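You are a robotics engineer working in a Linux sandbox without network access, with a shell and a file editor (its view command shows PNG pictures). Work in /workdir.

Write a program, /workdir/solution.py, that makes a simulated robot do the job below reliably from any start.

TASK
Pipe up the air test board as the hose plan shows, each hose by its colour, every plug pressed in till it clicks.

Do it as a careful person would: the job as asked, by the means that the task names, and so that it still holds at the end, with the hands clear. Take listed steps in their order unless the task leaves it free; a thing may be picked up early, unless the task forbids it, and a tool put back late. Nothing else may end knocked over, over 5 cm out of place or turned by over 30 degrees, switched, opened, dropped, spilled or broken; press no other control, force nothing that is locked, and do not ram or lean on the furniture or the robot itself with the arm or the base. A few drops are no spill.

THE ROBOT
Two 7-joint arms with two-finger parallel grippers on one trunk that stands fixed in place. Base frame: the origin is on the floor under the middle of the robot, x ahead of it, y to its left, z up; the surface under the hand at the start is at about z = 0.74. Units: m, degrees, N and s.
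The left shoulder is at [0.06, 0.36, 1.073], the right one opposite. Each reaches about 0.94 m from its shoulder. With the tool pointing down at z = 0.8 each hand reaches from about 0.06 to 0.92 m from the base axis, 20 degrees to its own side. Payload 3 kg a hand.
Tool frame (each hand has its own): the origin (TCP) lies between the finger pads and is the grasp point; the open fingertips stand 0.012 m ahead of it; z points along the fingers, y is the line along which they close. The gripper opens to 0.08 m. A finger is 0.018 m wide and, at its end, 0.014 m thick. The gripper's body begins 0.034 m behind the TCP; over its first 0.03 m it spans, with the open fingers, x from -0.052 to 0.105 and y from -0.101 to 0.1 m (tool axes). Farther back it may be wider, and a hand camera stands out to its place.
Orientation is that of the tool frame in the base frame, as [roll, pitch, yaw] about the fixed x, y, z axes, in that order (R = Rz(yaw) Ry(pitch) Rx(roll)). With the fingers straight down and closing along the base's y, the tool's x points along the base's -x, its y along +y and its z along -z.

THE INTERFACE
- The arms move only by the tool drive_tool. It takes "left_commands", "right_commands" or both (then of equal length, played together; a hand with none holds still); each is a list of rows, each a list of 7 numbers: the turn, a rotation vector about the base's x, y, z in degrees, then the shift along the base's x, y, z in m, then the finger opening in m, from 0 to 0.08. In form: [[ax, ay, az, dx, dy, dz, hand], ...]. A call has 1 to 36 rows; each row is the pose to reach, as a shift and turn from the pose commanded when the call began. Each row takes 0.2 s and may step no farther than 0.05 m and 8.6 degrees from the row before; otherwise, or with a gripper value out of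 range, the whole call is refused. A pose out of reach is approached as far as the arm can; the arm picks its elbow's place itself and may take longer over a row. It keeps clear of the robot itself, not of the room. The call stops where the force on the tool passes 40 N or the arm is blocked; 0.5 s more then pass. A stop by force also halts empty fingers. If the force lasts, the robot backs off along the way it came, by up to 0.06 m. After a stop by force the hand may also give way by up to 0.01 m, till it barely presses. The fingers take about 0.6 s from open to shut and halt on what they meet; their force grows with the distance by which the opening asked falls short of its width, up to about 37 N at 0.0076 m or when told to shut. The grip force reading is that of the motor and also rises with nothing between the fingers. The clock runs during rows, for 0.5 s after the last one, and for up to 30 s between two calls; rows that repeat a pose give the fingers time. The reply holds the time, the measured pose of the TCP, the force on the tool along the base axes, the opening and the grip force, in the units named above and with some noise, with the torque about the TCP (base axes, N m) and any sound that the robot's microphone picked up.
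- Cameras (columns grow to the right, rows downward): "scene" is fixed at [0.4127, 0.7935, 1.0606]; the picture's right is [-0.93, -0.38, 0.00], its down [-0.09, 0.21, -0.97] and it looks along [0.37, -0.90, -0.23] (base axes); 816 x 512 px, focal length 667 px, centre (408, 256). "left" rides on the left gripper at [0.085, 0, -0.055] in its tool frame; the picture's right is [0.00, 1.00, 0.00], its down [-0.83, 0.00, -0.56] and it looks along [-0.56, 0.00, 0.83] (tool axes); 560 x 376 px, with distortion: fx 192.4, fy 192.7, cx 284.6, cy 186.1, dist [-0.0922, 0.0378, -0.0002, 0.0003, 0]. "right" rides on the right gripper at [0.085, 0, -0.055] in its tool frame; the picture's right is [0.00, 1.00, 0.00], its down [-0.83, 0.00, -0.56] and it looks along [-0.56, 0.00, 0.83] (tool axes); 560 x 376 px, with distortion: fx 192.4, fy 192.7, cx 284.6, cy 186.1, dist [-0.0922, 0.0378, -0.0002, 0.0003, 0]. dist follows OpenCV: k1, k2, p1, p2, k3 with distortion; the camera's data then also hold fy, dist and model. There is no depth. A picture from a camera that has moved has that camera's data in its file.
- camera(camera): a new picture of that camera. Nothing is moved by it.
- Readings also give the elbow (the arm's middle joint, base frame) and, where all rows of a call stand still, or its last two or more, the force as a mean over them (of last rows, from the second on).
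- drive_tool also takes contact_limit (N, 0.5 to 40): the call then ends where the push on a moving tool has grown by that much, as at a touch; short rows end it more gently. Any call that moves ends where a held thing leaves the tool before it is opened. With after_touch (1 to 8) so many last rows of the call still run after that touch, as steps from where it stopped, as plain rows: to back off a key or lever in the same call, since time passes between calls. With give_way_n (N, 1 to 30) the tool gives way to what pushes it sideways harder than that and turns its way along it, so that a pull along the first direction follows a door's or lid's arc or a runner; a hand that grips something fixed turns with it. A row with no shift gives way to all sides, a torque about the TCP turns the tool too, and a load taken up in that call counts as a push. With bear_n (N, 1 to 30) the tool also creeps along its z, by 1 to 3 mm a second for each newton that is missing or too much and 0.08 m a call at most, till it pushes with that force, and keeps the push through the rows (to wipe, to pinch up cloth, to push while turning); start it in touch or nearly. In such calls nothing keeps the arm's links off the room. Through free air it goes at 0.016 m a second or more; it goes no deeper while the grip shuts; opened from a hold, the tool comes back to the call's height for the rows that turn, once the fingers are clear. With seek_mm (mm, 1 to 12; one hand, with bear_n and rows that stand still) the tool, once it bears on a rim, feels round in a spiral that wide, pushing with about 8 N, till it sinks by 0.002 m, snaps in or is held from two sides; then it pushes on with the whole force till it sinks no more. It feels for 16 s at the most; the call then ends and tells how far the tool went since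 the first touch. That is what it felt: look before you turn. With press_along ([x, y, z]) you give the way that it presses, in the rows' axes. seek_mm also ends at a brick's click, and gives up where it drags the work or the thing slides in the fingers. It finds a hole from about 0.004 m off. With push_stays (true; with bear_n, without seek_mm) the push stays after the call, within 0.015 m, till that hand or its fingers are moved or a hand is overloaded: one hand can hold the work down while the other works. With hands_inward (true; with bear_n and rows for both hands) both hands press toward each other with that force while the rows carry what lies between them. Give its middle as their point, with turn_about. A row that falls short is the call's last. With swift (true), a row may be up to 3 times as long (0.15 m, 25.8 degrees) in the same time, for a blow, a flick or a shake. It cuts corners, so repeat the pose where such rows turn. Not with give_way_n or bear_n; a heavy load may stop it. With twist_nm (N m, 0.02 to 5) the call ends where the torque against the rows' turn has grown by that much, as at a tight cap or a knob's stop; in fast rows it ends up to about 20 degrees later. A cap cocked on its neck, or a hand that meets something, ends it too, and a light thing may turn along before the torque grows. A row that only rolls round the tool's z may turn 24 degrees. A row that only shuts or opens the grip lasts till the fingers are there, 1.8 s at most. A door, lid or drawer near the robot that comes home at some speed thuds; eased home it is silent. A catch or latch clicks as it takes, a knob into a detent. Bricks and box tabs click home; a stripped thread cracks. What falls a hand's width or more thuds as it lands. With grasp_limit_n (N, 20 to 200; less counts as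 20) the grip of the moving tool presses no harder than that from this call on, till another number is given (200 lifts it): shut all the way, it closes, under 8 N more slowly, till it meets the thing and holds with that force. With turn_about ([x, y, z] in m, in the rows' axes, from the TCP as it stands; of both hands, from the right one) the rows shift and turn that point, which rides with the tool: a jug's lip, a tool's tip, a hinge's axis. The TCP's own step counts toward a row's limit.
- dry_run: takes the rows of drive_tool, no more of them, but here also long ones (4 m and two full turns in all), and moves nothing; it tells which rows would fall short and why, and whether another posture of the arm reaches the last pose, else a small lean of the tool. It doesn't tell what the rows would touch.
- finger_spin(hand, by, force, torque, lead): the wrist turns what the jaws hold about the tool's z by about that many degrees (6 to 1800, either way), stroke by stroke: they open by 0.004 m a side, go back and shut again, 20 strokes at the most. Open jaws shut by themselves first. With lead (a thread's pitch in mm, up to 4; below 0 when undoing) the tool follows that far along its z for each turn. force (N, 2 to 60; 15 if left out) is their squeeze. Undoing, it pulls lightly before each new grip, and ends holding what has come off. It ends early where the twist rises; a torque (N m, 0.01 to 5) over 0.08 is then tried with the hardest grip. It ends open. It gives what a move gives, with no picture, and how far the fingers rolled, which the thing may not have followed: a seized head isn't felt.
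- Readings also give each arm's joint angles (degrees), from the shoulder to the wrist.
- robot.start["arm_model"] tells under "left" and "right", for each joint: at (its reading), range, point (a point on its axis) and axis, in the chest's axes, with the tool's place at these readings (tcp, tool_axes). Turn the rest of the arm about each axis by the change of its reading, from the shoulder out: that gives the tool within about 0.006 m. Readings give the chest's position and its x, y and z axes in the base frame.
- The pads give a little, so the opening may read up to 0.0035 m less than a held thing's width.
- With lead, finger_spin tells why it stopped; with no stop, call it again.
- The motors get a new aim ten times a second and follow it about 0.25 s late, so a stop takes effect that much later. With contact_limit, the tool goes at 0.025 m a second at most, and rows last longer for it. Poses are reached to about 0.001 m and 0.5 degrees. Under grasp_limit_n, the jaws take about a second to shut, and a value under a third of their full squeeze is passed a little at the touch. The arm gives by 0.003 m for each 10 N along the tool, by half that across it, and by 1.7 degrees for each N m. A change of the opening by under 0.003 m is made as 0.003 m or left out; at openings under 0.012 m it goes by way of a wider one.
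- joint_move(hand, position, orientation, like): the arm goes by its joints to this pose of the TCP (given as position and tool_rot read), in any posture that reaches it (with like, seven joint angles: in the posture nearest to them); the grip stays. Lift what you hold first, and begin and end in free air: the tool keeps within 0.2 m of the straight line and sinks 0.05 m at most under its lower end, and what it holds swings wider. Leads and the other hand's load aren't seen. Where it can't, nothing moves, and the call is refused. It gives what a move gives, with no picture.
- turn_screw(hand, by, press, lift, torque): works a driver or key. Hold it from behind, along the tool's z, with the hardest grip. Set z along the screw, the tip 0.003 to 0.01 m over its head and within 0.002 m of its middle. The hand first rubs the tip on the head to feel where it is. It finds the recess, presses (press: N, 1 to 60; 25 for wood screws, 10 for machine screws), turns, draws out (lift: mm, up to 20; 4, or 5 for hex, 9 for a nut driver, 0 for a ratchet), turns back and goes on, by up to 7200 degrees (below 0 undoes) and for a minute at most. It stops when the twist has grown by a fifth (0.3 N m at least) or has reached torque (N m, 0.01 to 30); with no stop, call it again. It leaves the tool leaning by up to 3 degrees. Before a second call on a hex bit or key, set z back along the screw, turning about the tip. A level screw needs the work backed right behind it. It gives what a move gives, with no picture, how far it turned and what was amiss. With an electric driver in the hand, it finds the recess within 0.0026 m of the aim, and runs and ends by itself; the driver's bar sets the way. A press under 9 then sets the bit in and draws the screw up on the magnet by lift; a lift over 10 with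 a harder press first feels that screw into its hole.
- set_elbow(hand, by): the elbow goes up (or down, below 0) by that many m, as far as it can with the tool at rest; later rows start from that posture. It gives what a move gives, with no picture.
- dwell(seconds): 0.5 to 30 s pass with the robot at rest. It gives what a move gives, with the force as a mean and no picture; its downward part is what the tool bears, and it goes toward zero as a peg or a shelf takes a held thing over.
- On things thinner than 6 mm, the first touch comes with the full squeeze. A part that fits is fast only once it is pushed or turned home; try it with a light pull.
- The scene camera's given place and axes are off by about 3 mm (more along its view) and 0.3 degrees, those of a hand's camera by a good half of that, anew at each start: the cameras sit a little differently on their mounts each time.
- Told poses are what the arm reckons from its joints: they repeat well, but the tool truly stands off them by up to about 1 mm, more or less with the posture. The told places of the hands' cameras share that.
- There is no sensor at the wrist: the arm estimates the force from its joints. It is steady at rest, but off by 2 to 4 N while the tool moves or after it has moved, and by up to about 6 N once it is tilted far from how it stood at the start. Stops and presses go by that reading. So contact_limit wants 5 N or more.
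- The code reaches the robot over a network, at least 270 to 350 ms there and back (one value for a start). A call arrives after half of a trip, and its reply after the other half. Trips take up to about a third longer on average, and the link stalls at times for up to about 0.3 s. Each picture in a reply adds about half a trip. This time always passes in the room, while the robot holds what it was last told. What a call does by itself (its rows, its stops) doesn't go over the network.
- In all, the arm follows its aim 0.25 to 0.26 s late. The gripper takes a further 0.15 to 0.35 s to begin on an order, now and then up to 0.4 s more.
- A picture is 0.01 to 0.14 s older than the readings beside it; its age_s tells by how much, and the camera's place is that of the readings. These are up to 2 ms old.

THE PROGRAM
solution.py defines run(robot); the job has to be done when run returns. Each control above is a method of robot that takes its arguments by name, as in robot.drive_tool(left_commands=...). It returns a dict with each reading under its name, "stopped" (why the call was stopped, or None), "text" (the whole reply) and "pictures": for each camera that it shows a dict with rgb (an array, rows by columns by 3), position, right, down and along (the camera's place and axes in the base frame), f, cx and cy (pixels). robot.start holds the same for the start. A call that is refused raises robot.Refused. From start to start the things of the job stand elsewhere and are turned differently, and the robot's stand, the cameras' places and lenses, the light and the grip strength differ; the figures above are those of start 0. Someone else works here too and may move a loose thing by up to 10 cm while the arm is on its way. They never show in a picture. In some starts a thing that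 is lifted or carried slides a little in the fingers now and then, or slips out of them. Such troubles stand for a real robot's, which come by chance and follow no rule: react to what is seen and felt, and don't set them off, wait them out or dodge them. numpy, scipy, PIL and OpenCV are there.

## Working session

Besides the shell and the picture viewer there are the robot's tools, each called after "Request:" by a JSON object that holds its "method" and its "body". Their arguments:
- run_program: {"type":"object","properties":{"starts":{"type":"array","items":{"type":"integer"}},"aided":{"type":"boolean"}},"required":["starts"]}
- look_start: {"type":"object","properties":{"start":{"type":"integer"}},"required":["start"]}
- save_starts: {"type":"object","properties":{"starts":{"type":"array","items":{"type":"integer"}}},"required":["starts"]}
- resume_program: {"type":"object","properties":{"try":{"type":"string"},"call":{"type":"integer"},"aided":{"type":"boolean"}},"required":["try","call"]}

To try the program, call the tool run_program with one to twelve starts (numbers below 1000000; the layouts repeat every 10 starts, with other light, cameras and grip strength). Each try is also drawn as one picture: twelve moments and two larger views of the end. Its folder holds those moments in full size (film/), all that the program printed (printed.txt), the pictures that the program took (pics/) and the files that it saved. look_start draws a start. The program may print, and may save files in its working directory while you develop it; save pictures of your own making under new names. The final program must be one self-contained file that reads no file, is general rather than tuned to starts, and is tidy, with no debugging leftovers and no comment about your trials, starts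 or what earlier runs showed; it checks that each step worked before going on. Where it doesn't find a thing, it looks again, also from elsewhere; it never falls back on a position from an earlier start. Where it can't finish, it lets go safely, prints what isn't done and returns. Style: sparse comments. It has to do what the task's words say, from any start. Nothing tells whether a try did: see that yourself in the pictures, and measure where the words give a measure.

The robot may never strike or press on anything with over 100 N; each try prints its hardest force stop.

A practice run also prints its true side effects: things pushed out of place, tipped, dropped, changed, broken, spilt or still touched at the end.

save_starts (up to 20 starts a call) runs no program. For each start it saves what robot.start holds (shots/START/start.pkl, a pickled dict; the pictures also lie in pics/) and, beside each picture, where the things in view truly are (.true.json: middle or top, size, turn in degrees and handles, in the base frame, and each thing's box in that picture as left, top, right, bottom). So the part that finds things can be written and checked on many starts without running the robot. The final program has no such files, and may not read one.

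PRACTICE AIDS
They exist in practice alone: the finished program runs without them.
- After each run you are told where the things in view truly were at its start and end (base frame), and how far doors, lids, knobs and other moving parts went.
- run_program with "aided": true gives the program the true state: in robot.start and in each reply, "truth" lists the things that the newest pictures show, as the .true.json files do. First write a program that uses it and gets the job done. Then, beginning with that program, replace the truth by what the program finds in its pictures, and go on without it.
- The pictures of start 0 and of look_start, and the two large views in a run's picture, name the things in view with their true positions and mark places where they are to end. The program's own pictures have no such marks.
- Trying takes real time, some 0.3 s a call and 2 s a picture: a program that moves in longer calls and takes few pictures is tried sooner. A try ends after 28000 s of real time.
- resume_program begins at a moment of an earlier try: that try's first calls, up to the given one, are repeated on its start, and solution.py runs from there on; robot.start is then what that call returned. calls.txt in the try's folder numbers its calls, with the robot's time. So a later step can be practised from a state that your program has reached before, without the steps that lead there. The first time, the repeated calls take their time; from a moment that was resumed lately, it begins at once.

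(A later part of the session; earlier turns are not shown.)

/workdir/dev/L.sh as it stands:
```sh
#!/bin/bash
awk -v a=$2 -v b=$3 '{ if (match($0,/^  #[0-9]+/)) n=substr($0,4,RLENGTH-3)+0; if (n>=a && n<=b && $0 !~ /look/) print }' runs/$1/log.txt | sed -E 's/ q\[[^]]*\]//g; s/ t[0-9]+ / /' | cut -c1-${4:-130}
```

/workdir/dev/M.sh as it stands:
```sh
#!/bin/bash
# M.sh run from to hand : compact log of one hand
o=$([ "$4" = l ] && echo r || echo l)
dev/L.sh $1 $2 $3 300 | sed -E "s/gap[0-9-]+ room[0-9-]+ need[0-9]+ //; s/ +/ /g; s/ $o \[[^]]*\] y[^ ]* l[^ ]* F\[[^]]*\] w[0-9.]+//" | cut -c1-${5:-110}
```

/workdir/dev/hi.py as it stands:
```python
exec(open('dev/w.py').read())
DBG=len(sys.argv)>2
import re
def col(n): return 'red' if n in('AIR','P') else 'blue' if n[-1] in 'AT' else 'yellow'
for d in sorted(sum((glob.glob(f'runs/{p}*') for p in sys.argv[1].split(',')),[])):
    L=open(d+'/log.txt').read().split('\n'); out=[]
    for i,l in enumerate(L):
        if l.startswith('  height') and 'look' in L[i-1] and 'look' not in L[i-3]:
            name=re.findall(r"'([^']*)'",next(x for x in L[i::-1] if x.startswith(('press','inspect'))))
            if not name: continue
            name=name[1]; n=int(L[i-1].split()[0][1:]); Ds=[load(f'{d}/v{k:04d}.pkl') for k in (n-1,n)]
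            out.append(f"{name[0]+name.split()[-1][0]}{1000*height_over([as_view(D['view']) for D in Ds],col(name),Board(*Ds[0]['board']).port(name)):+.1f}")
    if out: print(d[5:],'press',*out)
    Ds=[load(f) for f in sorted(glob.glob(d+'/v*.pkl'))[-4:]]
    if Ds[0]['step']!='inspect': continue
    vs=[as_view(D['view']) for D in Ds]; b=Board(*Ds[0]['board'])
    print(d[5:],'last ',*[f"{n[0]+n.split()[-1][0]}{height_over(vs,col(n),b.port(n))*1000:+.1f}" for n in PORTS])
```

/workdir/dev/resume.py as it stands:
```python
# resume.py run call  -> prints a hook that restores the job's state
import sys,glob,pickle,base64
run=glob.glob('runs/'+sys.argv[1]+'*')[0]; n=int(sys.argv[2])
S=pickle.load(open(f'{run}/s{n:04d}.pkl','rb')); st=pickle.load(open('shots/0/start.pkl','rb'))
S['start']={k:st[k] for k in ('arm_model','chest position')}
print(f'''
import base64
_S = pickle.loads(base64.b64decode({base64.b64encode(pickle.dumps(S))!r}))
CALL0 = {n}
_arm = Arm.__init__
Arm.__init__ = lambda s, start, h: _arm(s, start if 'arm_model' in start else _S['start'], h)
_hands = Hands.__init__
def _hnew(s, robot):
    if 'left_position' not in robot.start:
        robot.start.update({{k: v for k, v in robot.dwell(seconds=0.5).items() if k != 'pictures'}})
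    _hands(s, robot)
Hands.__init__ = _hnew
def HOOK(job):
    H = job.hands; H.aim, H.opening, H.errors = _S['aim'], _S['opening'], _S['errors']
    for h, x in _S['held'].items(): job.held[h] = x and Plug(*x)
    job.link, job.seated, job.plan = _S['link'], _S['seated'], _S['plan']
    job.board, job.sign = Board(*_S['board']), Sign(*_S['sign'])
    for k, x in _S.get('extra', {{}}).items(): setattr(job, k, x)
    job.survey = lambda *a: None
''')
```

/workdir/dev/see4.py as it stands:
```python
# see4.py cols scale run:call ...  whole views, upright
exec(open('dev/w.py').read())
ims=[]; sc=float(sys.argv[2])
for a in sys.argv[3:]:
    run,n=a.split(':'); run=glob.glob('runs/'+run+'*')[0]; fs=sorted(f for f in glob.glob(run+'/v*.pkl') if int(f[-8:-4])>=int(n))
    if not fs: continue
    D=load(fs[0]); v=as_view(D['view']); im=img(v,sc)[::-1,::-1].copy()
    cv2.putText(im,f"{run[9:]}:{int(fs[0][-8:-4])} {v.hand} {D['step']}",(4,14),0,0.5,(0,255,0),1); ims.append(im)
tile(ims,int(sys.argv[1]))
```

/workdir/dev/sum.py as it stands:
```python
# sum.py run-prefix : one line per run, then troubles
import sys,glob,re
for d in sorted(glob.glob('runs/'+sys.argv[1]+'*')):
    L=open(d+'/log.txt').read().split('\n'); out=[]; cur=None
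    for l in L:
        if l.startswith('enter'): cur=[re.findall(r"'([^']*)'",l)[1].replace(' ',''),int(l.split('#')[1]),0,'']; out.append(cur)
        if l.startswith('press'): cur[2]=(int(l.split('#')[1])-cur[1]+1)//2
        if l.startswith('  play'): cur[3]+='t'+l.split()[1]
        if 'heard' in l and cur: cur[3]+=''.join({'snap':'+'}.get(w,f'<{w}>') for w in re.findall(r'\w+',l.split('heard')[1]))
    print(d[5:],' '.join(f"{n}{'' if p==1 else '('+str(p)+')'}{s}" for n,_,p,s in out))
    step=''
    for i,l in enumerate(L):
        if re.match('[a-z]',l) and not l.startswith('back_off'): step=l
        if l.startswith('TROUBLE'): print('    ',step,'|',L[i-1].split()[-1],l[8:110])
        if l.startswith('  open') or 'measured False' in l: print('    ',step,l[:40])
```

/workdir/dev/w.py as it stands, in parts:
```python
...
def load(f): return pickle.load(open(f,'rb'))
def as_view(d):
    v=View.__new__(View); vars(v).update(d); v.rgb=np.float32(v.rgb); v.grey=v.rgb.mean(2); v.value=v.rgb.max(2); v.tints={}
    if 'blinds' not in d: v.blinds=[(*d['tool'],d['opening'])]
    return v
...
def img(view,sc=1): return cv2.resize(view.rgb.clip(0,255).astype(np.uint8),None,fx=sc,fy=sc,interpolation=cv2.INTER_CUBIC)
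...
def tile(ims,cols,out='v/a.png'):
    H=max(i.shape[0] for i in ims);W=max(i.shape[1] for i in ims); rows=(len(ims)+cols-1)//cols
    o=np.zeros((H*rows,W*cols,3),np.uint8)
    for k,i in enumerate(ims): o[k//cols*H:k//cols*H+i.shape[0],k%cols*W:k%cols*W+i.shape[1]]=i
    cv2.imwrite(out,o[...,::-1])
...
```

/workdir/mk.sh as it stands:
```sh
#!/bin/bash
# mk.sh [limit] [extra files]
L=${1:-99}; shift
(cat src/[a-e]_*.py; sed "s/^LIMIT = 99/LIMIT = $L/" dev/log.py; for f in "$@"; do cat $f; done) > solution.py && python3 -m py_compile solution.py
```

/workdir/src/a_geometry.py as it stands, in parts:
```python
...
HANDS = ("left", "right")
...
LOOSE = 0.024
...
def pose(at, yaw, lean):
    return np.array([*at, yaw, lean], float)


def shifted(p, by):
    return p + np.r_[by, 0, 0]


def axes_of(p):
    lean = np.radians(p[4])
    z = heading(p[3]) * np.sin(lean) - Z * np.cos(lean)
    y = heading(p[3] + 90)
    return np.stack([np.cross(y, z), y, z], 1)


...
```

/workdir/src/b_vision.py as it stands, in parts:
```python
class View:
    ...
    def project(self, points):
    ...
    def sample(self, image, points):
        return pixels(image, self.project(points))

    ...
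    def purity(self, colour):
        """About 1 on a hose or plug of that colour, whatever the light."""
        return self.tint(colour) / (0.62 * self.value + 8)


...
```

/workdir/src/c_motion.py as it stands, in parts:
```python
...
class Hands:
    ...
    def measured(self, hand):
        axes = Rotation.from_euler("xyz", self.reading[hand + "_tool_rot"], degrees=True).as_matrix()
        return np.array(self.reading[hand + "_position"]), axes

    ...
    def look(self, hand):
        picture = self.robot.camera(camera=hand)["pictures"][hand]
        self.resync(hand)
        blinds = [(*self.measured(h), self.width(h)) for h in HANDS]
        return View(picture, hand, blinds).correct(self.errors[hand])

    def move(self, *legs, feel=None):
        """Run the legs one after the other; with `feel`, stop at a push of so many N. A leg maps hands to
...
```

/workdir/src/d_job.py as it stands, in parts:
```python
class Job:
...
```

```bash
cd /workdir && python3 dev/sum.py 029 | grep -v "inspect.*set()" | cut -c1-250; timeout 550 python3 dev/hi.py 029 | grep last
```

```text
029_start60 SLIDEOUT+ 3A+ SLIDEBACK+ 3B+ GATEOUT GATEOUT+ 1A+ PUSHEROUT+ 2A+ PUSHERBACK+ 2B+ GATEBACK+ 1B(0) 1B+ AIR+ P+
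029_start61 SLIDEOUT+ 3A+ SLIDEBACK+ 3B+ GATEOUT+ 1A+ PUSHEROUT+ 2A+ PUSHERBACK+ 2B+ GATEBACKt0.7+ 1B+ AIR+ P+
     pivot ['right'] after #76   measured False at [-6.  0. 15.] angle 
029_start62 SLIDEOUT+ 3A+ SLIDEBACK+ 3B+ GATEOUT+ 1A+ PUSHEROUT(0) PUSHEROUT+ 2A+ PUSHERBACK+ 2B+ GATEBACK GATEBACK GATEBACK(2)t0.6+ 1B+ AIR+ P+
     press ['left', 'GATE BACK'] after #271   measured False at [-5.8  0.8 14.7] ang
029_start63 SLIDEOUT+ 3A+ SLIDEBACK+ 3B+ GATEOUT+ 1A+ PUSHEROUT+<pop><thud> 2A+<pop> SLIDEBACK+ 3B+ PUSHERBACK+ 2B+ GATEBACK+ 1B+ AIR+ P+
     insert ['right', 'PUSHER OUT'] after #167   measured False at [-1.  0. 12.] angle 
     press ['right', 'PUSHER OUT'] after #176 | #182 stopped in row 7 (right hand): the force on the tool changed by as much as was asked; the commanded po
     inspect [] after #199   open {'2 B', 'PUSHER BACK', 'AIR', 'GA
     inspect [] after #249   open {'2 B', 'PUSHER BACK', 'AIR', 'GA
029_start64 SLIDEOUT+ 3A+ SLIDEBACK+ 3B+ GATEOUT+ 1A+ PUSHEROUT+<pop> 2A+<pop> SLIDEBACK(0)
     press ['right', 'PUSHER OUT'] after #171 | #179 stopped in row 7 (right hand): the force on the tool changed by as much as was asked; the commanded po
     inspect [] after #196   open {'P', '1 B', 'PUSHER BACK', 'AIR'
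     insert ['right', 'SLIDE BACK'] after #226   measured False at [-0.   0.  13.7] ang
     insert ['right', 'SLIDE BACK'] after #226   measured False at [-0.   0.  13.7] ang
     pivot ['right'] after #242 | #244 a plug slipped in the fingers
029_start65 SLIDEOUT+ 3A+ SLIDEBACK+ 3B+ GATEOUT+ 1A+ PUSHEROUT(0) PUSHEROUT+ 2A+ PUSHERBACK+ 2B+ GATEBACK GATEBACK(2)t0.8+ 1B+ AIR+ P+
     pivot ['right'] after #75   measured False at [-6.  0. 15.] angle 
     pivot ['right'] after #75   measured False at [-6.  0. 15.] angle 
     press ['left', 'GATE BACK'] after #273   measured False at [-6.7  0.7 16.5] ang
029_start66 SLIDEOUT+ 3A+ SLIDEBACK+ 3B+ GATEOUT+ 1A+ PUSHEROUT(0) PUSHEROUT+ 2A+ PUSHERBACK+ 2B+ GATEBACK+ 1B+ AIR+<pop> AIRt0.4+<pop> AIR(2)+ P+
     sweep ['right', 'PUSHER OUT'] after #169   measured False at [2.5 0.4 9.6] angle 
     sweep ['right', 'PUSHER OUT'] after #169   measured False at [2.5 0.4 9.6] angle 
     press ['left', 'AIR'] after #320 | #327 the plug is not home in AIR
     unplug ['AIR'] after #331 | #333 a plug slipped in the fingers
     insert ['right', 'P'] after #371 | #374 a plug slipped in the fingers
     lay_down [] after #377 | #379 a plug slipped in the fingers
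     inspect [] after #382   open {'P'}
029_start67 SLIDEOUT+ 3A+ SLIDEBACKt1.2 SLIDEBACK(0) SLIDEBACK+ 3B+ GATEOUT+ 1A+ PUSHEROUT+ 2A+ PUSHERBACK(0) PUSHERBACK+ 2B+ GATEBACK+ 1B+ AIR+ P+
     press ['left', 'SLIDE BACK'] after #86 | #102 the plug is not home in SLIDE BACK
029_start68 SLIDEOUT+ 3A+ SLIDEBACK(0) SLIDEBACK+ 3B+ GATEOUT+ 1A+ PUSHEROUT+ 2A+ PUSHERBACK+ 2B+ GATEBACK(0) GATEBACK+ 1B+ AIR+ P+
     insert ['right', 'PUSHER OUT'] after #173   measured False at [-1.  0. 12.] angle 
029_start69 SLIDEOUT+ 3A+ SLIDEBACK+ 3B+ GATEOUT+ 1A+ PUSHEROUT+ 2A+ PUSHERBACK+ 2B+<thud> GATEBACK(0) GATEBACK+ 1B+ AIR+ P+
     sweep ['left', 'GATE BACK'] after #270   measured False at [-6.5 -0.7 17.1] ang
029_start76 SLIDEOUT+ 3A+ SLIDEBACK+ 3B+ GATEOUT+ 1A+ PUSHEROUT+ 2A+ PUSHERBACK+ 2B+ GATEBACK+ 1B+ AIR+ P+
     pivot ['left'] after #253   measured False at [-5.7  0.  14.7] ang
029_start79 SLIDEOUT+ 3A+ SLIDEBACK+ 3B+ GATEOUT+ 1A+<thud> PUSHEROUT+ 2A+ PUSHERBACK+ 2B+<thud> GATEBACK+ 1B+ AIR+ P+
029_start60 last  SO-0.1 SB-0.4 GO-0.6 PO-0.3 PB+0.1 GB-0.3 1A-0.2 2A-0.2 3A+0.5 1B-0.5 2B-0.5 3B+0.2 AA-0.8 PP-0.9
029_start61 last  SO+0.3 SB+0.2 GO-0.5 PO-0.7 PB+0.1 GB+0.5 1A+0.0 2A+0.2 3A+0.2 1B-0.5 2B-0.6 3B-0.1 AA-0.8 PP-0.2
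029_start62 last  SO-0.5 SB-0.1 GO-0.1 PO-0.1 PB+0.5 GB-0.1 1A+0.2 2A+0.6 3A+0.2 1B-0.1 2B-0.1 3B-0.2 AA-0.3 PP+0.3
029_start63 last  SO+0.3 SB+0.1 GO-0.7 PO-0.3 PB+0.2 GB-0.4 1A-0.0 2A-0.1 3A+0.7 1B+0.0 2B-0.2 3B+0.2 AA-0.6 PP-0.5
029_start65 last  SO-0.7 SB-0.8 GO-0.3 PO+0.2 PB-0.2 GB+0.4 1A-0.3 2A+1.1 3A-0.1 1B-0.4 2B-0.7 3B-1.0 AA-0.6 PP+0.2
029_start66 last  SO-0.4 SB+0.1 GO-0.4 PO-0.1 PB+0.1 GB-0.2 1A-0.8 2A-0.1 3A-0.1 1B-0.4 2B-0.5 3B+0.1 AA-0.7 PP-0.2
029_start67 last  SO-0.3 SB+0.6 GO-0.4 PO-0.8 PB-0.3 GB-0.4 1A-1.0 2A-0.9 3A-0.4 1B-0.8 2B-0.9 3B-0.3 AA-0.9 PP-0.6
029_start68 last  SO-1.5 SB-0.6 GO-1.1 PO-0.6 PB+0.1 GB-1.3 1A-0.2 2A-0.4 3A+0.8 1B-0.8 2B-0.1 3B+0.3 AA-1.1 PP-0.7
029_start69 last  SO-2.1 SB-0.7 GO-1.0 PO-1.0 PB-0.8 GB-0.9 1A-0.5 2A-0.9 3A-0.2 1B-1.0 2B-1.0 3B-0.7 AA-0.9 PP-1.5
029_start76 last  SO-0.7 SB-0.8 GO-0.3 PO-0.9 PB-0.3 GB-0.5 1A-0.5 2A-0.7 3A-0.6 1B-0.9 2B-0.9 3B-0.5 AA-0.8 PP-0.7
029_start79 last  SO-0.0 SB-0.1 GO+0.0 PO+0.3 PB+0.2 GB-0.3 1A-0.0 2A+0.0 3A+0.9 1B-0.5 2B-0.5 3B-0.5 AA+0.6 PP+0.2
```

```bash
cd /workdir && dev/L.sh 029_start64 196 244 170
```

```text
  #196 gap134 room112 need0 l [ 689.7  460.3 1030.7] y0 l0 F[-1 -2  1] w23.8 r [ 689.9 -459.3 1029.7] y-0 l0 F[ 2  2 -2] w80.1 
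inspect [] after #196
  #197 gap69 room122 need0 l [734.9 123.5 971.9] y-0 l5 F[0 0 0] w80.1 r [ 734.4 -145.6  972.1] y-0 l5 F[ 2  3 -3] w80.1 
  #200 gap68 room119 need0 l [744.7 138.2 972.1] y-70 l20 F[ 0 -1 -1] w80.1 r [ 744.8 -160.5  972.5] y70 l20 F[ 3  2 -1] w80.1 
  height 0.0
  height 0.2
  height 0.1
  height -0.2
  height -0.7
  height -0.2
  height -0.8
  #203 gap280 room144 need0 l [ 690.1  459.6 1029. ] y-0 l0 F[ 0 -2 -1] w80.1 r [ 690.6 -459.7 1029.5] y0 l-0 F[ 3  3 -1] w80.1 
  open {'P', '1 B', 'PUSHER BACK', 'AIR', '3 B', '2 B', 'GATE BACK'}
unplug ['SLIDE BACK'] after #203
  #204 gap719 room284 need0 r [ 690.5 -459.6 1029.7] y0 l-0 F[ 4  2 -1] w24.1 
  #205 gap294 room88 need0 r [783.7 -28.5 938.4] y5 l27 F[ 4  2 -1] w24.1 
  #206 gap294 room20 need0 r [783.1 -28.6 858.8] y5 l30 F[ 3  2 -1] w24.1 
  #207 gap313 room4 need0 r [805.3 -26.7 820.5] y5 l30 F[ 0 -1  1] w24.1 
  #208 gap327 room-1 need0 r [806.2 -28.2 820.8] y5 l30 F[ 1 -2  1] w14.0 
  #209 gap309 room5 need0 r [805.9 -26.5 869.7] y5 l30 F[ 2  2 -2] w13.3  heard: pop
catch ['left'] after #209
hoist ['right'] after #209
  #210 gap285 room58 need0 r [ 679.9  -26.3 1189.5] y5 l15 F[ 3  2 -2] w12.9 
  #211 gap320 room337 need0 r [ 655.2 -312.9 1189.7] y70 l30 F[ 1  4 -2] w12.9 
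  #212 gap150 room123 need0 l [ 667.2 -142.8  977.4] y-50 l47 F[ 1  0 -2] w50.0 
  #214 gap153 room104 need0 l [ 638.6 -271.7  918.7] y-50 l47 F[ 0  0 -1] w50.0 
  #216 gap153 room104 need0 l [ 638.5 -271.7  918.5] y-50 l47 F[ 0  0 -1] w50.0 
  sight [ 676.  -314.3  911.8] slant -21 aside -4 score 0.91
  #218 gap123 room98 need0 l [ 581.1 -202.6  918.4] y-50 l47 F[-1  0  0] w50.0 r [ 626.9 -258.2 1190.1] y-15 l30 F[ 2  0 -3] w12.9 
  #219 gap30 room109 need0 l [ 667.  -142.2  976.9] y-50 l47 F[ 0 -1 -1] w50.0 
  #221 gap97 room111 need0 l [ 587.4 -238.2  919.2] y-50 l47 F[0 1 0] w50.0 
  #223 gap100 room111 need0 l [ 587.5 -238.   919.1] y-50 l47 F[0 1 0] w50.0 
  sight [ 625.2 -281.3  912.1] slant -7 aside 16 score 0.98
  #225 gap57 room109 need0 l [ 619.4 -274.8  918.8] y-50 l45 F[ 0  1 -2] w43.0 
  #226 gap57 room112 need0 l [ 619.6 -274.7  918.9] y-50 l45 F[ 0  0 -2] w12.6 
insert ['right', 'SLIDE BACK'] after #226
  #227 gap13 room85 need294 l [832.3 139.4 996.5] y-70 l40 F[-1  0 -2] w12.6 r [805.9 -25.5 937.4] y5 l32 F[ 5  2 -4] w12.6 
  #228 gap19 room15 need209 l [832.6 108.7 917.2] y-70 l40 F[0 0 0] w12.6 r [806.  -26.1 858.4] y5 l30 F[ 4  1 -3] w12.6 
  measured False at [-0.   0.  13.7] angle 30.0 side 0.0 tip [11.7  0.  34.1] score 1.00
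  #231 gap13 room31 need174 l [832.7 108.8 917.2] y-70 l40 F[0 0 0] w12.6 r [806.  -26.4 878.2] y5 l30 F[ 2  4 -4] w12.6 
  measured False at [-0.   0.  13.7] angle 30.0 side 0.0 tip [11.7  0.  34.1] score 1.00
  #234 gap13 room48 need169 l [832.7 108.8 917.2] y-70 l40 F[0 0 0] w12.6 r [806.  -26.3 898.4] y5 l30 F[ 5  1 -4] w12.6 
  measured True at [ 6.5  0.6 22.1] angle 44.4 side 0.2 tip [22.9  0.7 38.9] score 0.46
  #237 gap13 room35 need199 l [832.3 108.4 917.1] y-70 l40 F[ 0  0 -1] w12.6 r [801.9 -27.4 906.2] y5 l45 F[ 3  2 -3] w12.6 
  measured True at [ 5.9  0.6 22.1] angle 40.6 side 0.1 tip [21.2  0.7 39.9] score 0.45
enter ['right', 'SLIDE BACK'] after #239
sweep ['right', 'SLIDE BACK'] after #239
  #240 gap16 room0 need217 l [832.7 123.8 917.4] y-70 l40 F[0 0 0] w12.6 r [803.3 -26.9 844.5] y5 l41 F[ 5  2 -4] w12.6 
  #241 gap34 room4 need212 r [804.8 -27.5 841.9] y5 l41 F[ 3 -1  9] w12.3 
  #242 gap31 room4 need209 r [803.1 -27.2 851.9] y5 l41 F[ 2  2 -5] w12.3 
pivot ['right'] after #242
  #243 gap15 room17 need207 l [775.4 191.6 917.3] y-80 l32 F[ 0 -1  0] w12.6 r [727.8  61.2 858.8] y0 l10 F[ 2  1 -1] w12.3 
  #244 gap14 room14 need206 r [714.4  61.9 867.8] y0 l10 F[ 3  2 -3] w3.2 
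back_off [] after #244
TROUBLE a plug slipped in the fingers
```

```bash
cd /workdir && dev/M.sh 029_start63 172 190 r 150; dev/M.sh 029_start64 166 186 r 150; rm -f v/a.png; python3 dev/see4.py 2 1.5 029_start63:179 029_start63:180 029_start64:176 029_start64:177
```

```text
 #172 r [ 803.4 -159. 874.5] y30 l45 F[ 0 0 -2] w12.6 
 measured True at [-0.2 -0.2 12.3] angle 48.2 side -0.0 tip [17.3 -0.2 28. ] score 0.75
enter ['right', 'PUSHER OUT'] after #174
sweep ['right', 'PUSHER OUT'] after #174
 #175 r [ 802.8 -158.4 832.2] y30 l48 F[ 0 3 -3] w13.1 
 #176 r [ 804.5 -158.5 825.4] y30 l49 F[1 2 6] w13.1 
press ['right', 'PUSHER OUT'] after #176
 #177 r [ 803.8 -158.7 815.8] y30 l49 F[ 5 2 16] w13.1 heard: snap
 #178 r [ 804.1 -158.7 816.1] y30 l48 F[1 0 0] w23.9 
 height -0.5
 #181 r [ 779.2 -198.5 922.4] y30 l48 F[-2 3 -4] w24.6 stopped in row 5 (right hand): the force on the tool changed by as much as was asked; the comma
 #182 r [ 721.7 -204.2 922.8] y30 l36 F[-1 4 -9] w24.6 stopped in row 7 (right hand): the force on the tool changed by as much as was asked; the comma
back_off [] after #182
TROUBLE stopped in row 7 (right hand): the force on the tool changed by as much as was asked; the commanded pose now lies on the row's line, as far al
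 #183 r [ 722.4 -204.5 922.3] y30 l36 F[-1 4 -9] w24.6 
 #184 r [ 722.4 -204.5 922.3] y30 l36 F[-1 4 -9] w24.6 
 #185 r [ 691.4 -460.7 1032.8] y-1 l-0 F[1 1 0] w23.9 heard: pop, thud
insert ['left', '2 A'] after #185
 #186 
 #187 r [ 777.4 -232.8 921.2] y79 l32 F[ 0 1 -1] w79.8 
 measured True at [-0.9 -0.8 12.6] angle 45.4 side 0.0 tip [15.9 -0.8 29.1] score 0.75
enter ['left', '2 A'] after #189
sweep ['left', '2 A'] after #189
 #190 r [ 777.2 -247.9 921.2] y79 l32 F[-1 0 0] w79.8 
 #166 r [ 804.4 -107.9 937.7] y30 l25 F[ 4 2 -2] w12.6 
 #167 r [ 804.2 -108.5 854. ] y30 l45 F[ 0 3 -2] w12.6 
 measured True at [ 0.4 0.6 11.3] angle 42.1 side 0.2 tip [16.1 0.7 28.8] score 0.56
enter ['right', 'PUSHER OUT'] after #169
sweep ['right', 'PUSHER OUT'] after #169
 #170 r [ 806.6 -108.1 832.2] y30 l42 F[ 2 2 -3] w12.6 
 #171 r [ 807. -107.8 825.5] y30 l42 F[4 4 5] w12.6 
press ['right', 'PUSHER OUT'] after #171
 #172 r [ 806.3 -107.7 821. ] y30 l43 F[ 2 3 21] w12.6 
 #173 r [ 806.4 -107.9 819.9] y30 l44 F[ 3 5 24] w12.6 
 #174 r [ 805.1 -108.7 815.2] y30 l43 F[ 2 3 17] w12.9 heard: snap
 #175 r [ 805.2 -108.4 814.8] y30 l42 F[ 2 4 -2] w23.8 
 height -0.5
 #178 r [ 780. -140.4 914.2] y31 l41 F[-1 6 -4] w23.4 stopped in row 4 (right hand): the force on the tool changed by as much as was asked; the comman
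 #179 r [ 722.4 -152.1 919.1] y30 l30 F[ 0 5 -7] w23.4 stopped in row 7 (right hand): the force on the tool changed by as much as was asked; the comma
back_off [] after #179
TROUBLE stopped in row 7 (right hand): the force on the tool changed by as much as was asked; the commanded pose now lies on the row's line, as far al
 #180 r [ 722.4 -152. 919.2] y30 l30 F[-2 5 -8] w23.4 
 #181 r [ 722.4 -152. 919.2] y30 l30 F[-2 5 -8] w23.4 
 #182 r [ 691.2 -461.3 1033. ] y0 l0 F[ 2 4 -2] w23.1 heard: pop
 #183 r [ 689.8 -460.4 1030.4] y-0 l-0 F[ 2 5 -2] w23.1 
insert ['left', '2 A'] after #183
 #184 
 #185 r [ 776.4 -179.9 918. ] y80 l32 F[ 2 5 -3] w80.1 
```

View /workdir/v/a.png

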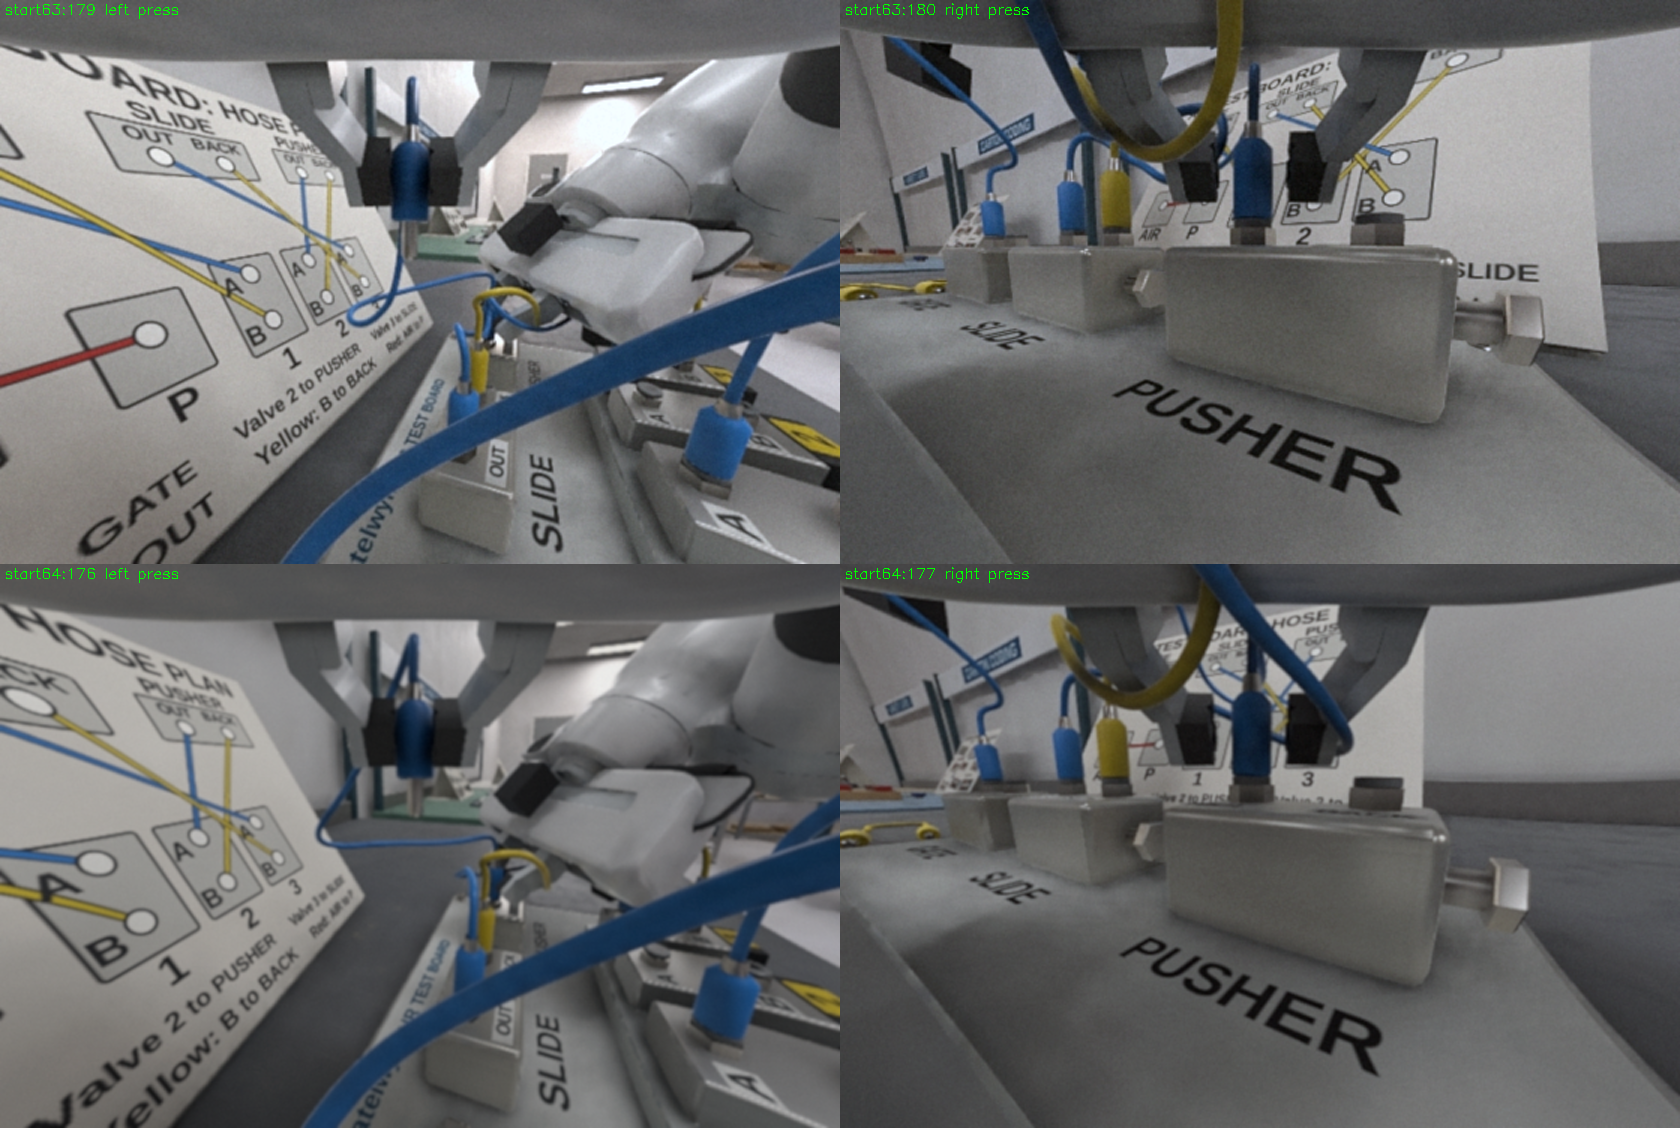

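```bash
cd /workdir && cp -r src v/src_029 && python3 dev/resume.py 029_start63 176 | sed 's/^CALL0 = 176/CALL0 = 180/' > v/hook.py && cat > v/t0.py <<'E'
def _setup(job, name='PUSHER OUT', hand='right'):
    H = job.hands
    H.reading = H.robot.dwell(seconds=0.5)
    job.held[hand] = None; job.seated.add(name); H.opening[hand] = LOOSE
    for h in HANDS: H.aim[h] = H.measured(h)
    n = [0]
    def snap():
        from PIL import Image
        Image.fromarray(H.robot.camera(camera='scene')['pictures']['scene']['rgb']).save(f'sc{n[0]}.png'); H.look('left'); H.look('right'); n[0] += 1
    def go(*legs, feel=15):
        try: job.move(*legs, feel=feel)
        except Trouble as t: print(str(t)[:30])
    p = H.pose(hand)
    return H, snap, go, p, shifted(p, -0.035 * axes_of(p)[:, 2])
E
cat > v/t1.py <<'E'
def _work(job):
    H, snap, go, p, clear = _setup(job)
    go({'right': clear}); snap()
    for s in (0.3, 0.55, 0.68, 1):
        go({'right': shifted(clear, s * np.array([0, -0.04, 0.12]))}); snap()
Job.work = _work
E
./mk.sh 99 v/hook.py v/t0.py v/t1.py; cat > v/show.py <<'E'
exec(open('dev/w.py').read())
ims=[]; r=glob.glob('runs/'+sys.argv[1]+'*')[0]
for k in sorted(glob.glob(r+'/sc*.png')):
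    im=cv2.imread(k)[...,::-1]; ims.append(cv2.resize(im[150:340,190:430],None,fx=1.5,fy=1.5,interpolation=cv2.INTER_CUBIC))
n=len(ims); fs=sorted(glob.glob(r+'/v*.pkl'))
for f in fs[0::2]:
    v=as_view(load(f)['view']); im=img(v,1.3)[::-1,::-1]; ims.append(im[60:345,330:690].copy())
for f in fs[1::2]:
    v=as_view(load(f)['view']); im=img(v,360/560)[::-1,::-1]; ims.append(im.copy())
tile(ims,n)
E
```

```text
(no output)
```

Request:
{"method": "resume_program", "body": {"try": "029_start63", "call": 180}}

```text
start 63: the program ran to its end; ended at 531 s after 21 calls; force stops 0; side effects: ab blue5 a is still touched; ab yellow2 is still touched; picture: runs/030_start63/film.png
truly, at the start (base frame, m): blue air hose middle [0.69, 0.296, 0.743]; blue hose plug middle [0.664, 0.198, 0.747], turned -4.0 degrees; blue hose plug middle [0.702, 0.196, 0.747], turned 175.0 degrees; blue air hose middle [0.719, -0.393, 0.743]; blue hose plug middle [0.701, -0.287, 0.747], turned 3.0 degrees; blue hose plug middle [0.739, -0.3, 0.747], turned -176.0 degrees; blue air hose middle [0.823, -0.433, 0.746]; blue hose plug middle [0.809, -0.336, 0.747], turned -168.0 degrees; blue hose plug middle [0.846, -0.336, 0.748], turned -177.0 degrees; yellow air hose middle [0.632, -0.423, 0.743]; yellow hose plug middle [0.616, -0.323, 0.747], turned 173.0 degrees; yellow hose plug middle [0.654, -0.324, 0.747], turned 176.0 degrees; yellow air hose middle [0.768, 0.303, 0.743]; yellow hose plug middle [0.757, 0.202, 0.747], turned 7.0 degrees; yellow hose plug middle [0.795, 0.205, 0.747], turned -176.0 degrees; yellow air hose middle [0.852, 0.295, 0.743]
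truly, at the end (base frame, m): blue air hose middle [0.757, 0.02, 0.884]; blue hose plug middle [0.706, -0.054, 0.808], turned -104.0 degrees; blue hose plug middle [0.812, 0.086, 0.808], turned 158.0 degrees; blue air hose middle [0.79, -0.118, 0.854]; blue hose plug middle [0.812, -0.034, 0.808], turned 19.0 degrees; blue hose plug middle [0.706, -0.166, 0.808], turned -69.0 degrees; blue air hose middle [0.852, -0.084, 0.875]; blue hose plug middle [0.834, -0.023, 0.91], turned -56.0 degrees; blue hose plug middle [0.812, -0.154, 0.808], turned -144.0 degrees; yellow air hose middle [0.758, -0.158, 0.887]; yellow hose plug middle [0.666, -0.167, 0.808], turned -91.0 degrees; yellow hose plug middle [0.812, -0.077, 0.808], turned 36.0 degrees; yellow air hose middle [0.768, 0.303, 0.743]; yellow hose plug middle [0.757, 0.202, 0.747], turned 4.0 degrees; yellow hose plug middle [0.795, 0.205, 0.747], turned -177.0 degrees; yellow air hose middle [0.852, 0.295, 0.743]
```

```bash
cd /workdir && rm -f v/a.png; python3 v/show.py 030; dev/L.sh 030_start63 40 270 120
```

```text
  #182 gap81 room16 need210 r [ 780.5 -171.3  838.9] y30 l48 F[ 1  0 -1] w23.9 
  #186 gap72 room39 need210 r [ 780.8 -183.5  875. ] y30 l48 F[ 2  1 -2] w23.9 
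  #190 gap73 room64 need210 r [ 780.6 -193.7  904.4] y30 l48 F[ 0  1 -2] w24.2 
  #194 gap77 room78 need210 r [ 780.9 -198.4  920.2] y30 l48 F[-1  1 -2] w24.2 
  #198 gap85 room96 need210 r [ 778.2 -206.3  952.3] y30 l48 F[ -4   7 -13] w25.3 
```

View /workdir/v/a.png

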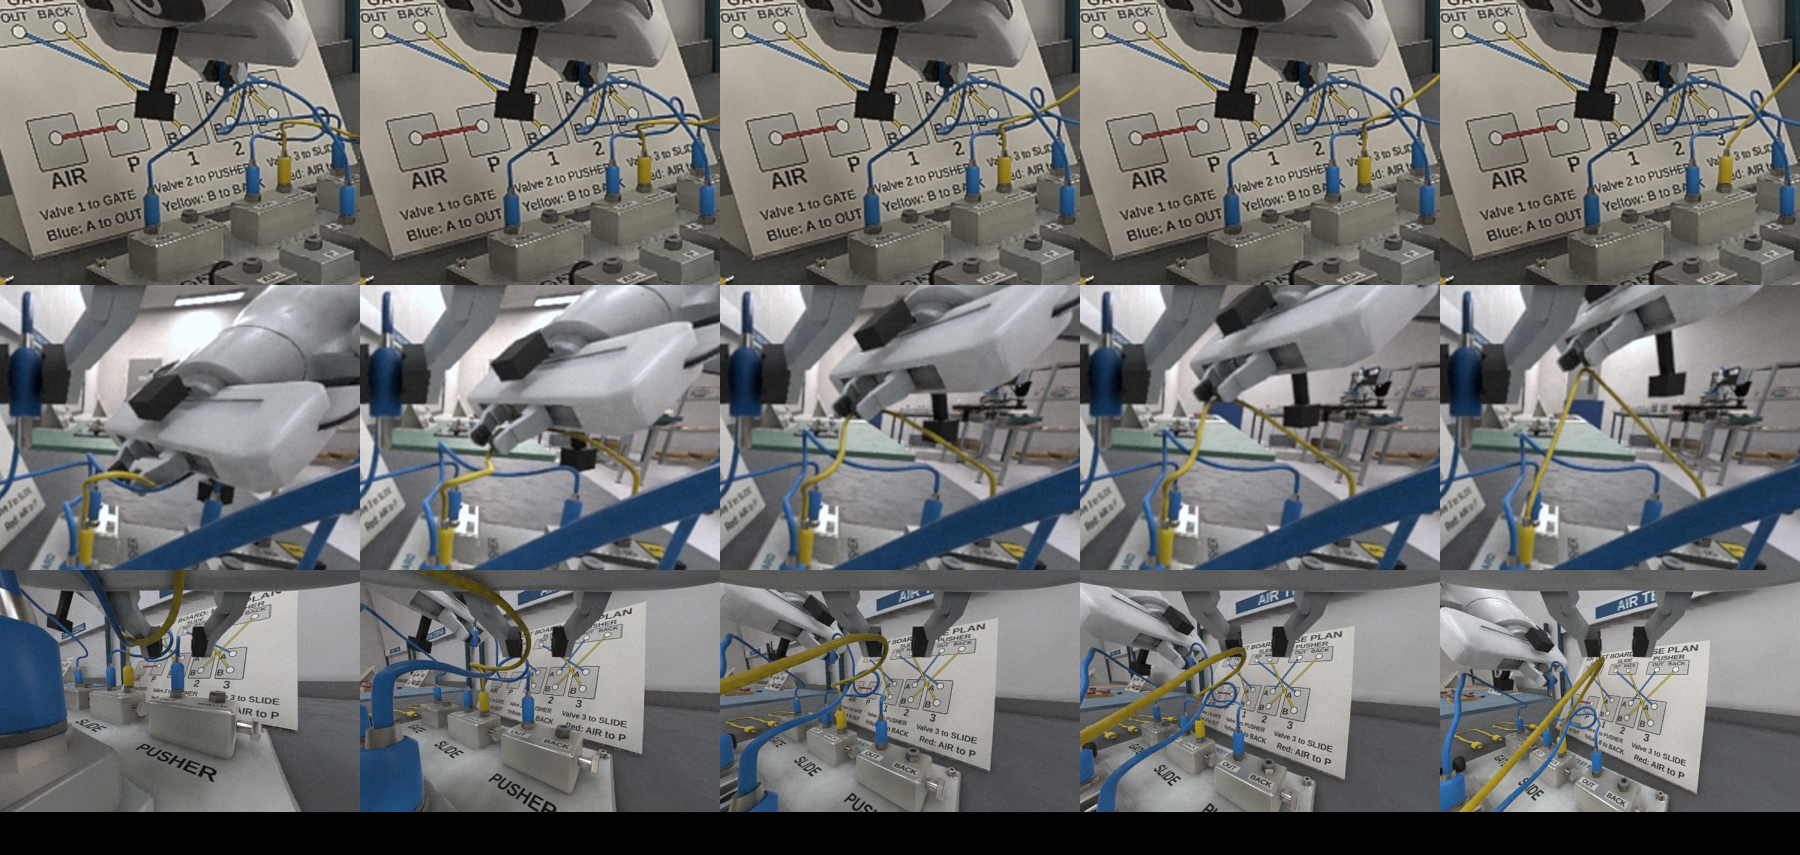

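```bash
cd /workdir && python3 - <<'E'
exec(open('dev/w.py').read())
fs=sorted(glob.glob('runs/030_start63/v*.pkl')); ims=[]
pre=sorted(glob.glob('runs/029_start63/v01[678]*.pkl'))
pre=[f for f in pre if int(f[-8:-4]) in (171,174,180)]
for f in pre+fs[1::2]:
    v=as_view(load(f)['view']); v.rgb=255*(v.rgb/255).clip(0)**0.7; im=img(v,3)[::-1,::-1]; ims.append(im[60:480,600:1040].copy())
tile(ims,4)
E
```

```text
(no output)
```

View /workdir/v/a.png

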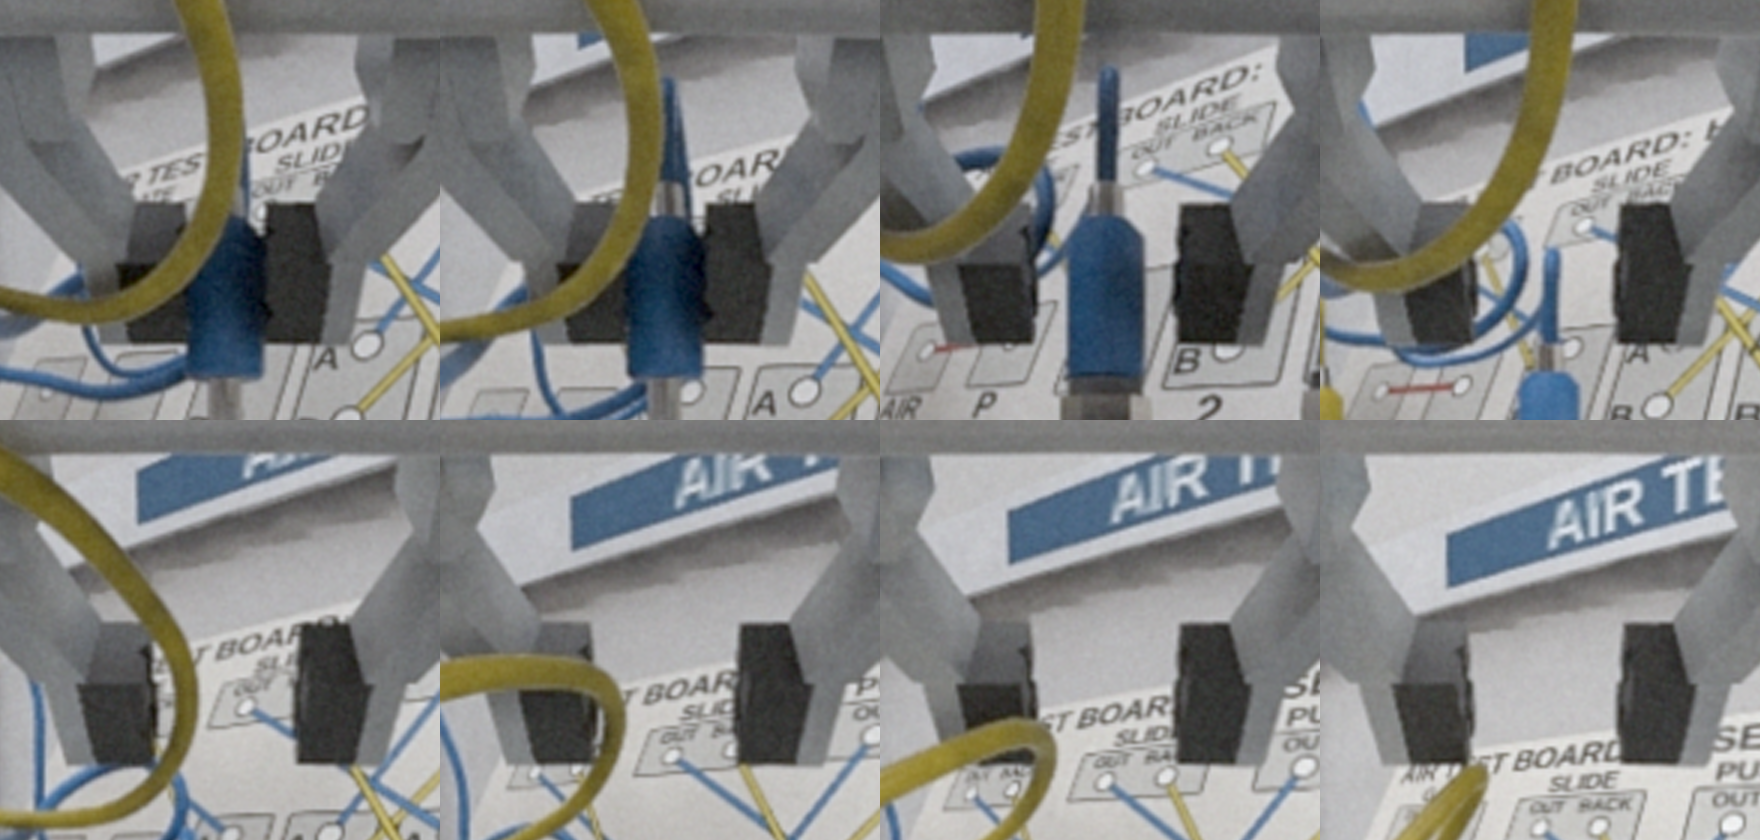

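```bash
cd /workdir && python3 - <<'E'
exec(open('dev/w.py').read())
fs=sorted(glob.glob('runs/030_start63/v*.pkl')); ims=[]
for k in (2,3,4):
    l,r=[as_view(load(f)['view']) for f in fs[2*k:2*k+2]]
    at,A,op=r.blinds[1]
    g=np.stack(np.meshgrid(np.arange(-30,70,1.),np.arange(-40,40,1.),np.arange(-40,60,1.),indexing='ij'),-1).reshape(100,-1,3)
    P=at+g/1000@A.T; m=(l.sample(l.purity('yellow'),P)>0.45)&(r.sample(r.purity('yellow'),P)>0.45)
    q=g[m]; 
    print(k,len(q))
    for x in range(-30,70,8):
        s=q[(q[:,0]>=x)&(q[:,0]<x+8)]
        if len(s): print('   ',x,len(s),s.mean(0).round(0),s.std(0).round(0))
    v=l; v.rgb=255*(v.rgb/255).clip(0)**0.7; im=img(v,7); u=(v.project(at)*7).astype(int); ims.append(im[u[1]-280:u[1]+280,u[0]-280:u[0]+280][::-1,::-1].copy())
tile(ims,3)
E
```

```text
2 4072
    -6 383 [-2. 25. 32.] [1. 8. 8.]
    2 8 [ 7. 10. 29.] [2. 8. 8.]
    10 105 [14. 11. 13.] [ 2. 21. 17.]
    18 395 [22. 14. -2.] [ 2. 26. 16.]
    26 649 [29. 16. -8.] [ 2. 21. 18.]
    34 532 [ 37.  22. -19.] [ 2. 15. 12.]
    42 522 [ 46.  24. -26.] [2. 9. 3.]
    50 616 [ 54.  27. -30.] [ 2. 10.  3.]
    58 618 [ 61.  26. -34.] [2. 9. 3.]
    66 244 [ 67.  28. -36.] [1. 7. 3.]
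3 2324
    -6 292 [ 0. 27. 37.] [1. 7. 8.]
    2 91 [ 2. 24. 35.] [1. 7. 8.]
    10 82 [14. -1. 27.] [ 2. 13. 13.]
    18 209 [23. -5. 16.] [ 2. 27. 16.]
    26 542 [30. 11.  9.] [ 2. 25. 17.]
    34 475 [37. 24. -3.] [ 2. 19. 13.]
    42 326 [ 45.  29. -12.] [ 2. 10.  4.]
    50 140 [ 53.  22. -18.] [ 2. 15.  6.]
    58 142 [ 61.  14. -24.] [ 2. 12.  5.]
    66 25 [ 67.   6. -30.] [ 1. 14.  6.]
4 2983
    2 752 [ 6. 27. 34.] [ 2.  8. 10.]
    10 436 [12. 25. 33.] [ 2.  9. 19.]
    18 333 [22. 13. 13.] [ 2. 10. 10.]
    26 376 [30.  4. 16.] [ 2. 22. 12.]
    34 487 [37.  3. 23.] [ 2. 23. 13.]
    42 297 [45. 18. 17.] [ 2. 23. 12.]
    50 188 [53. 25.  7.] [ 2. 18. 10.]
    58 92 [61. 19.  2.] [ 2. 19. 10.]
    66 22 [67. 16. -1.] [ 1. 17.  9.]
```

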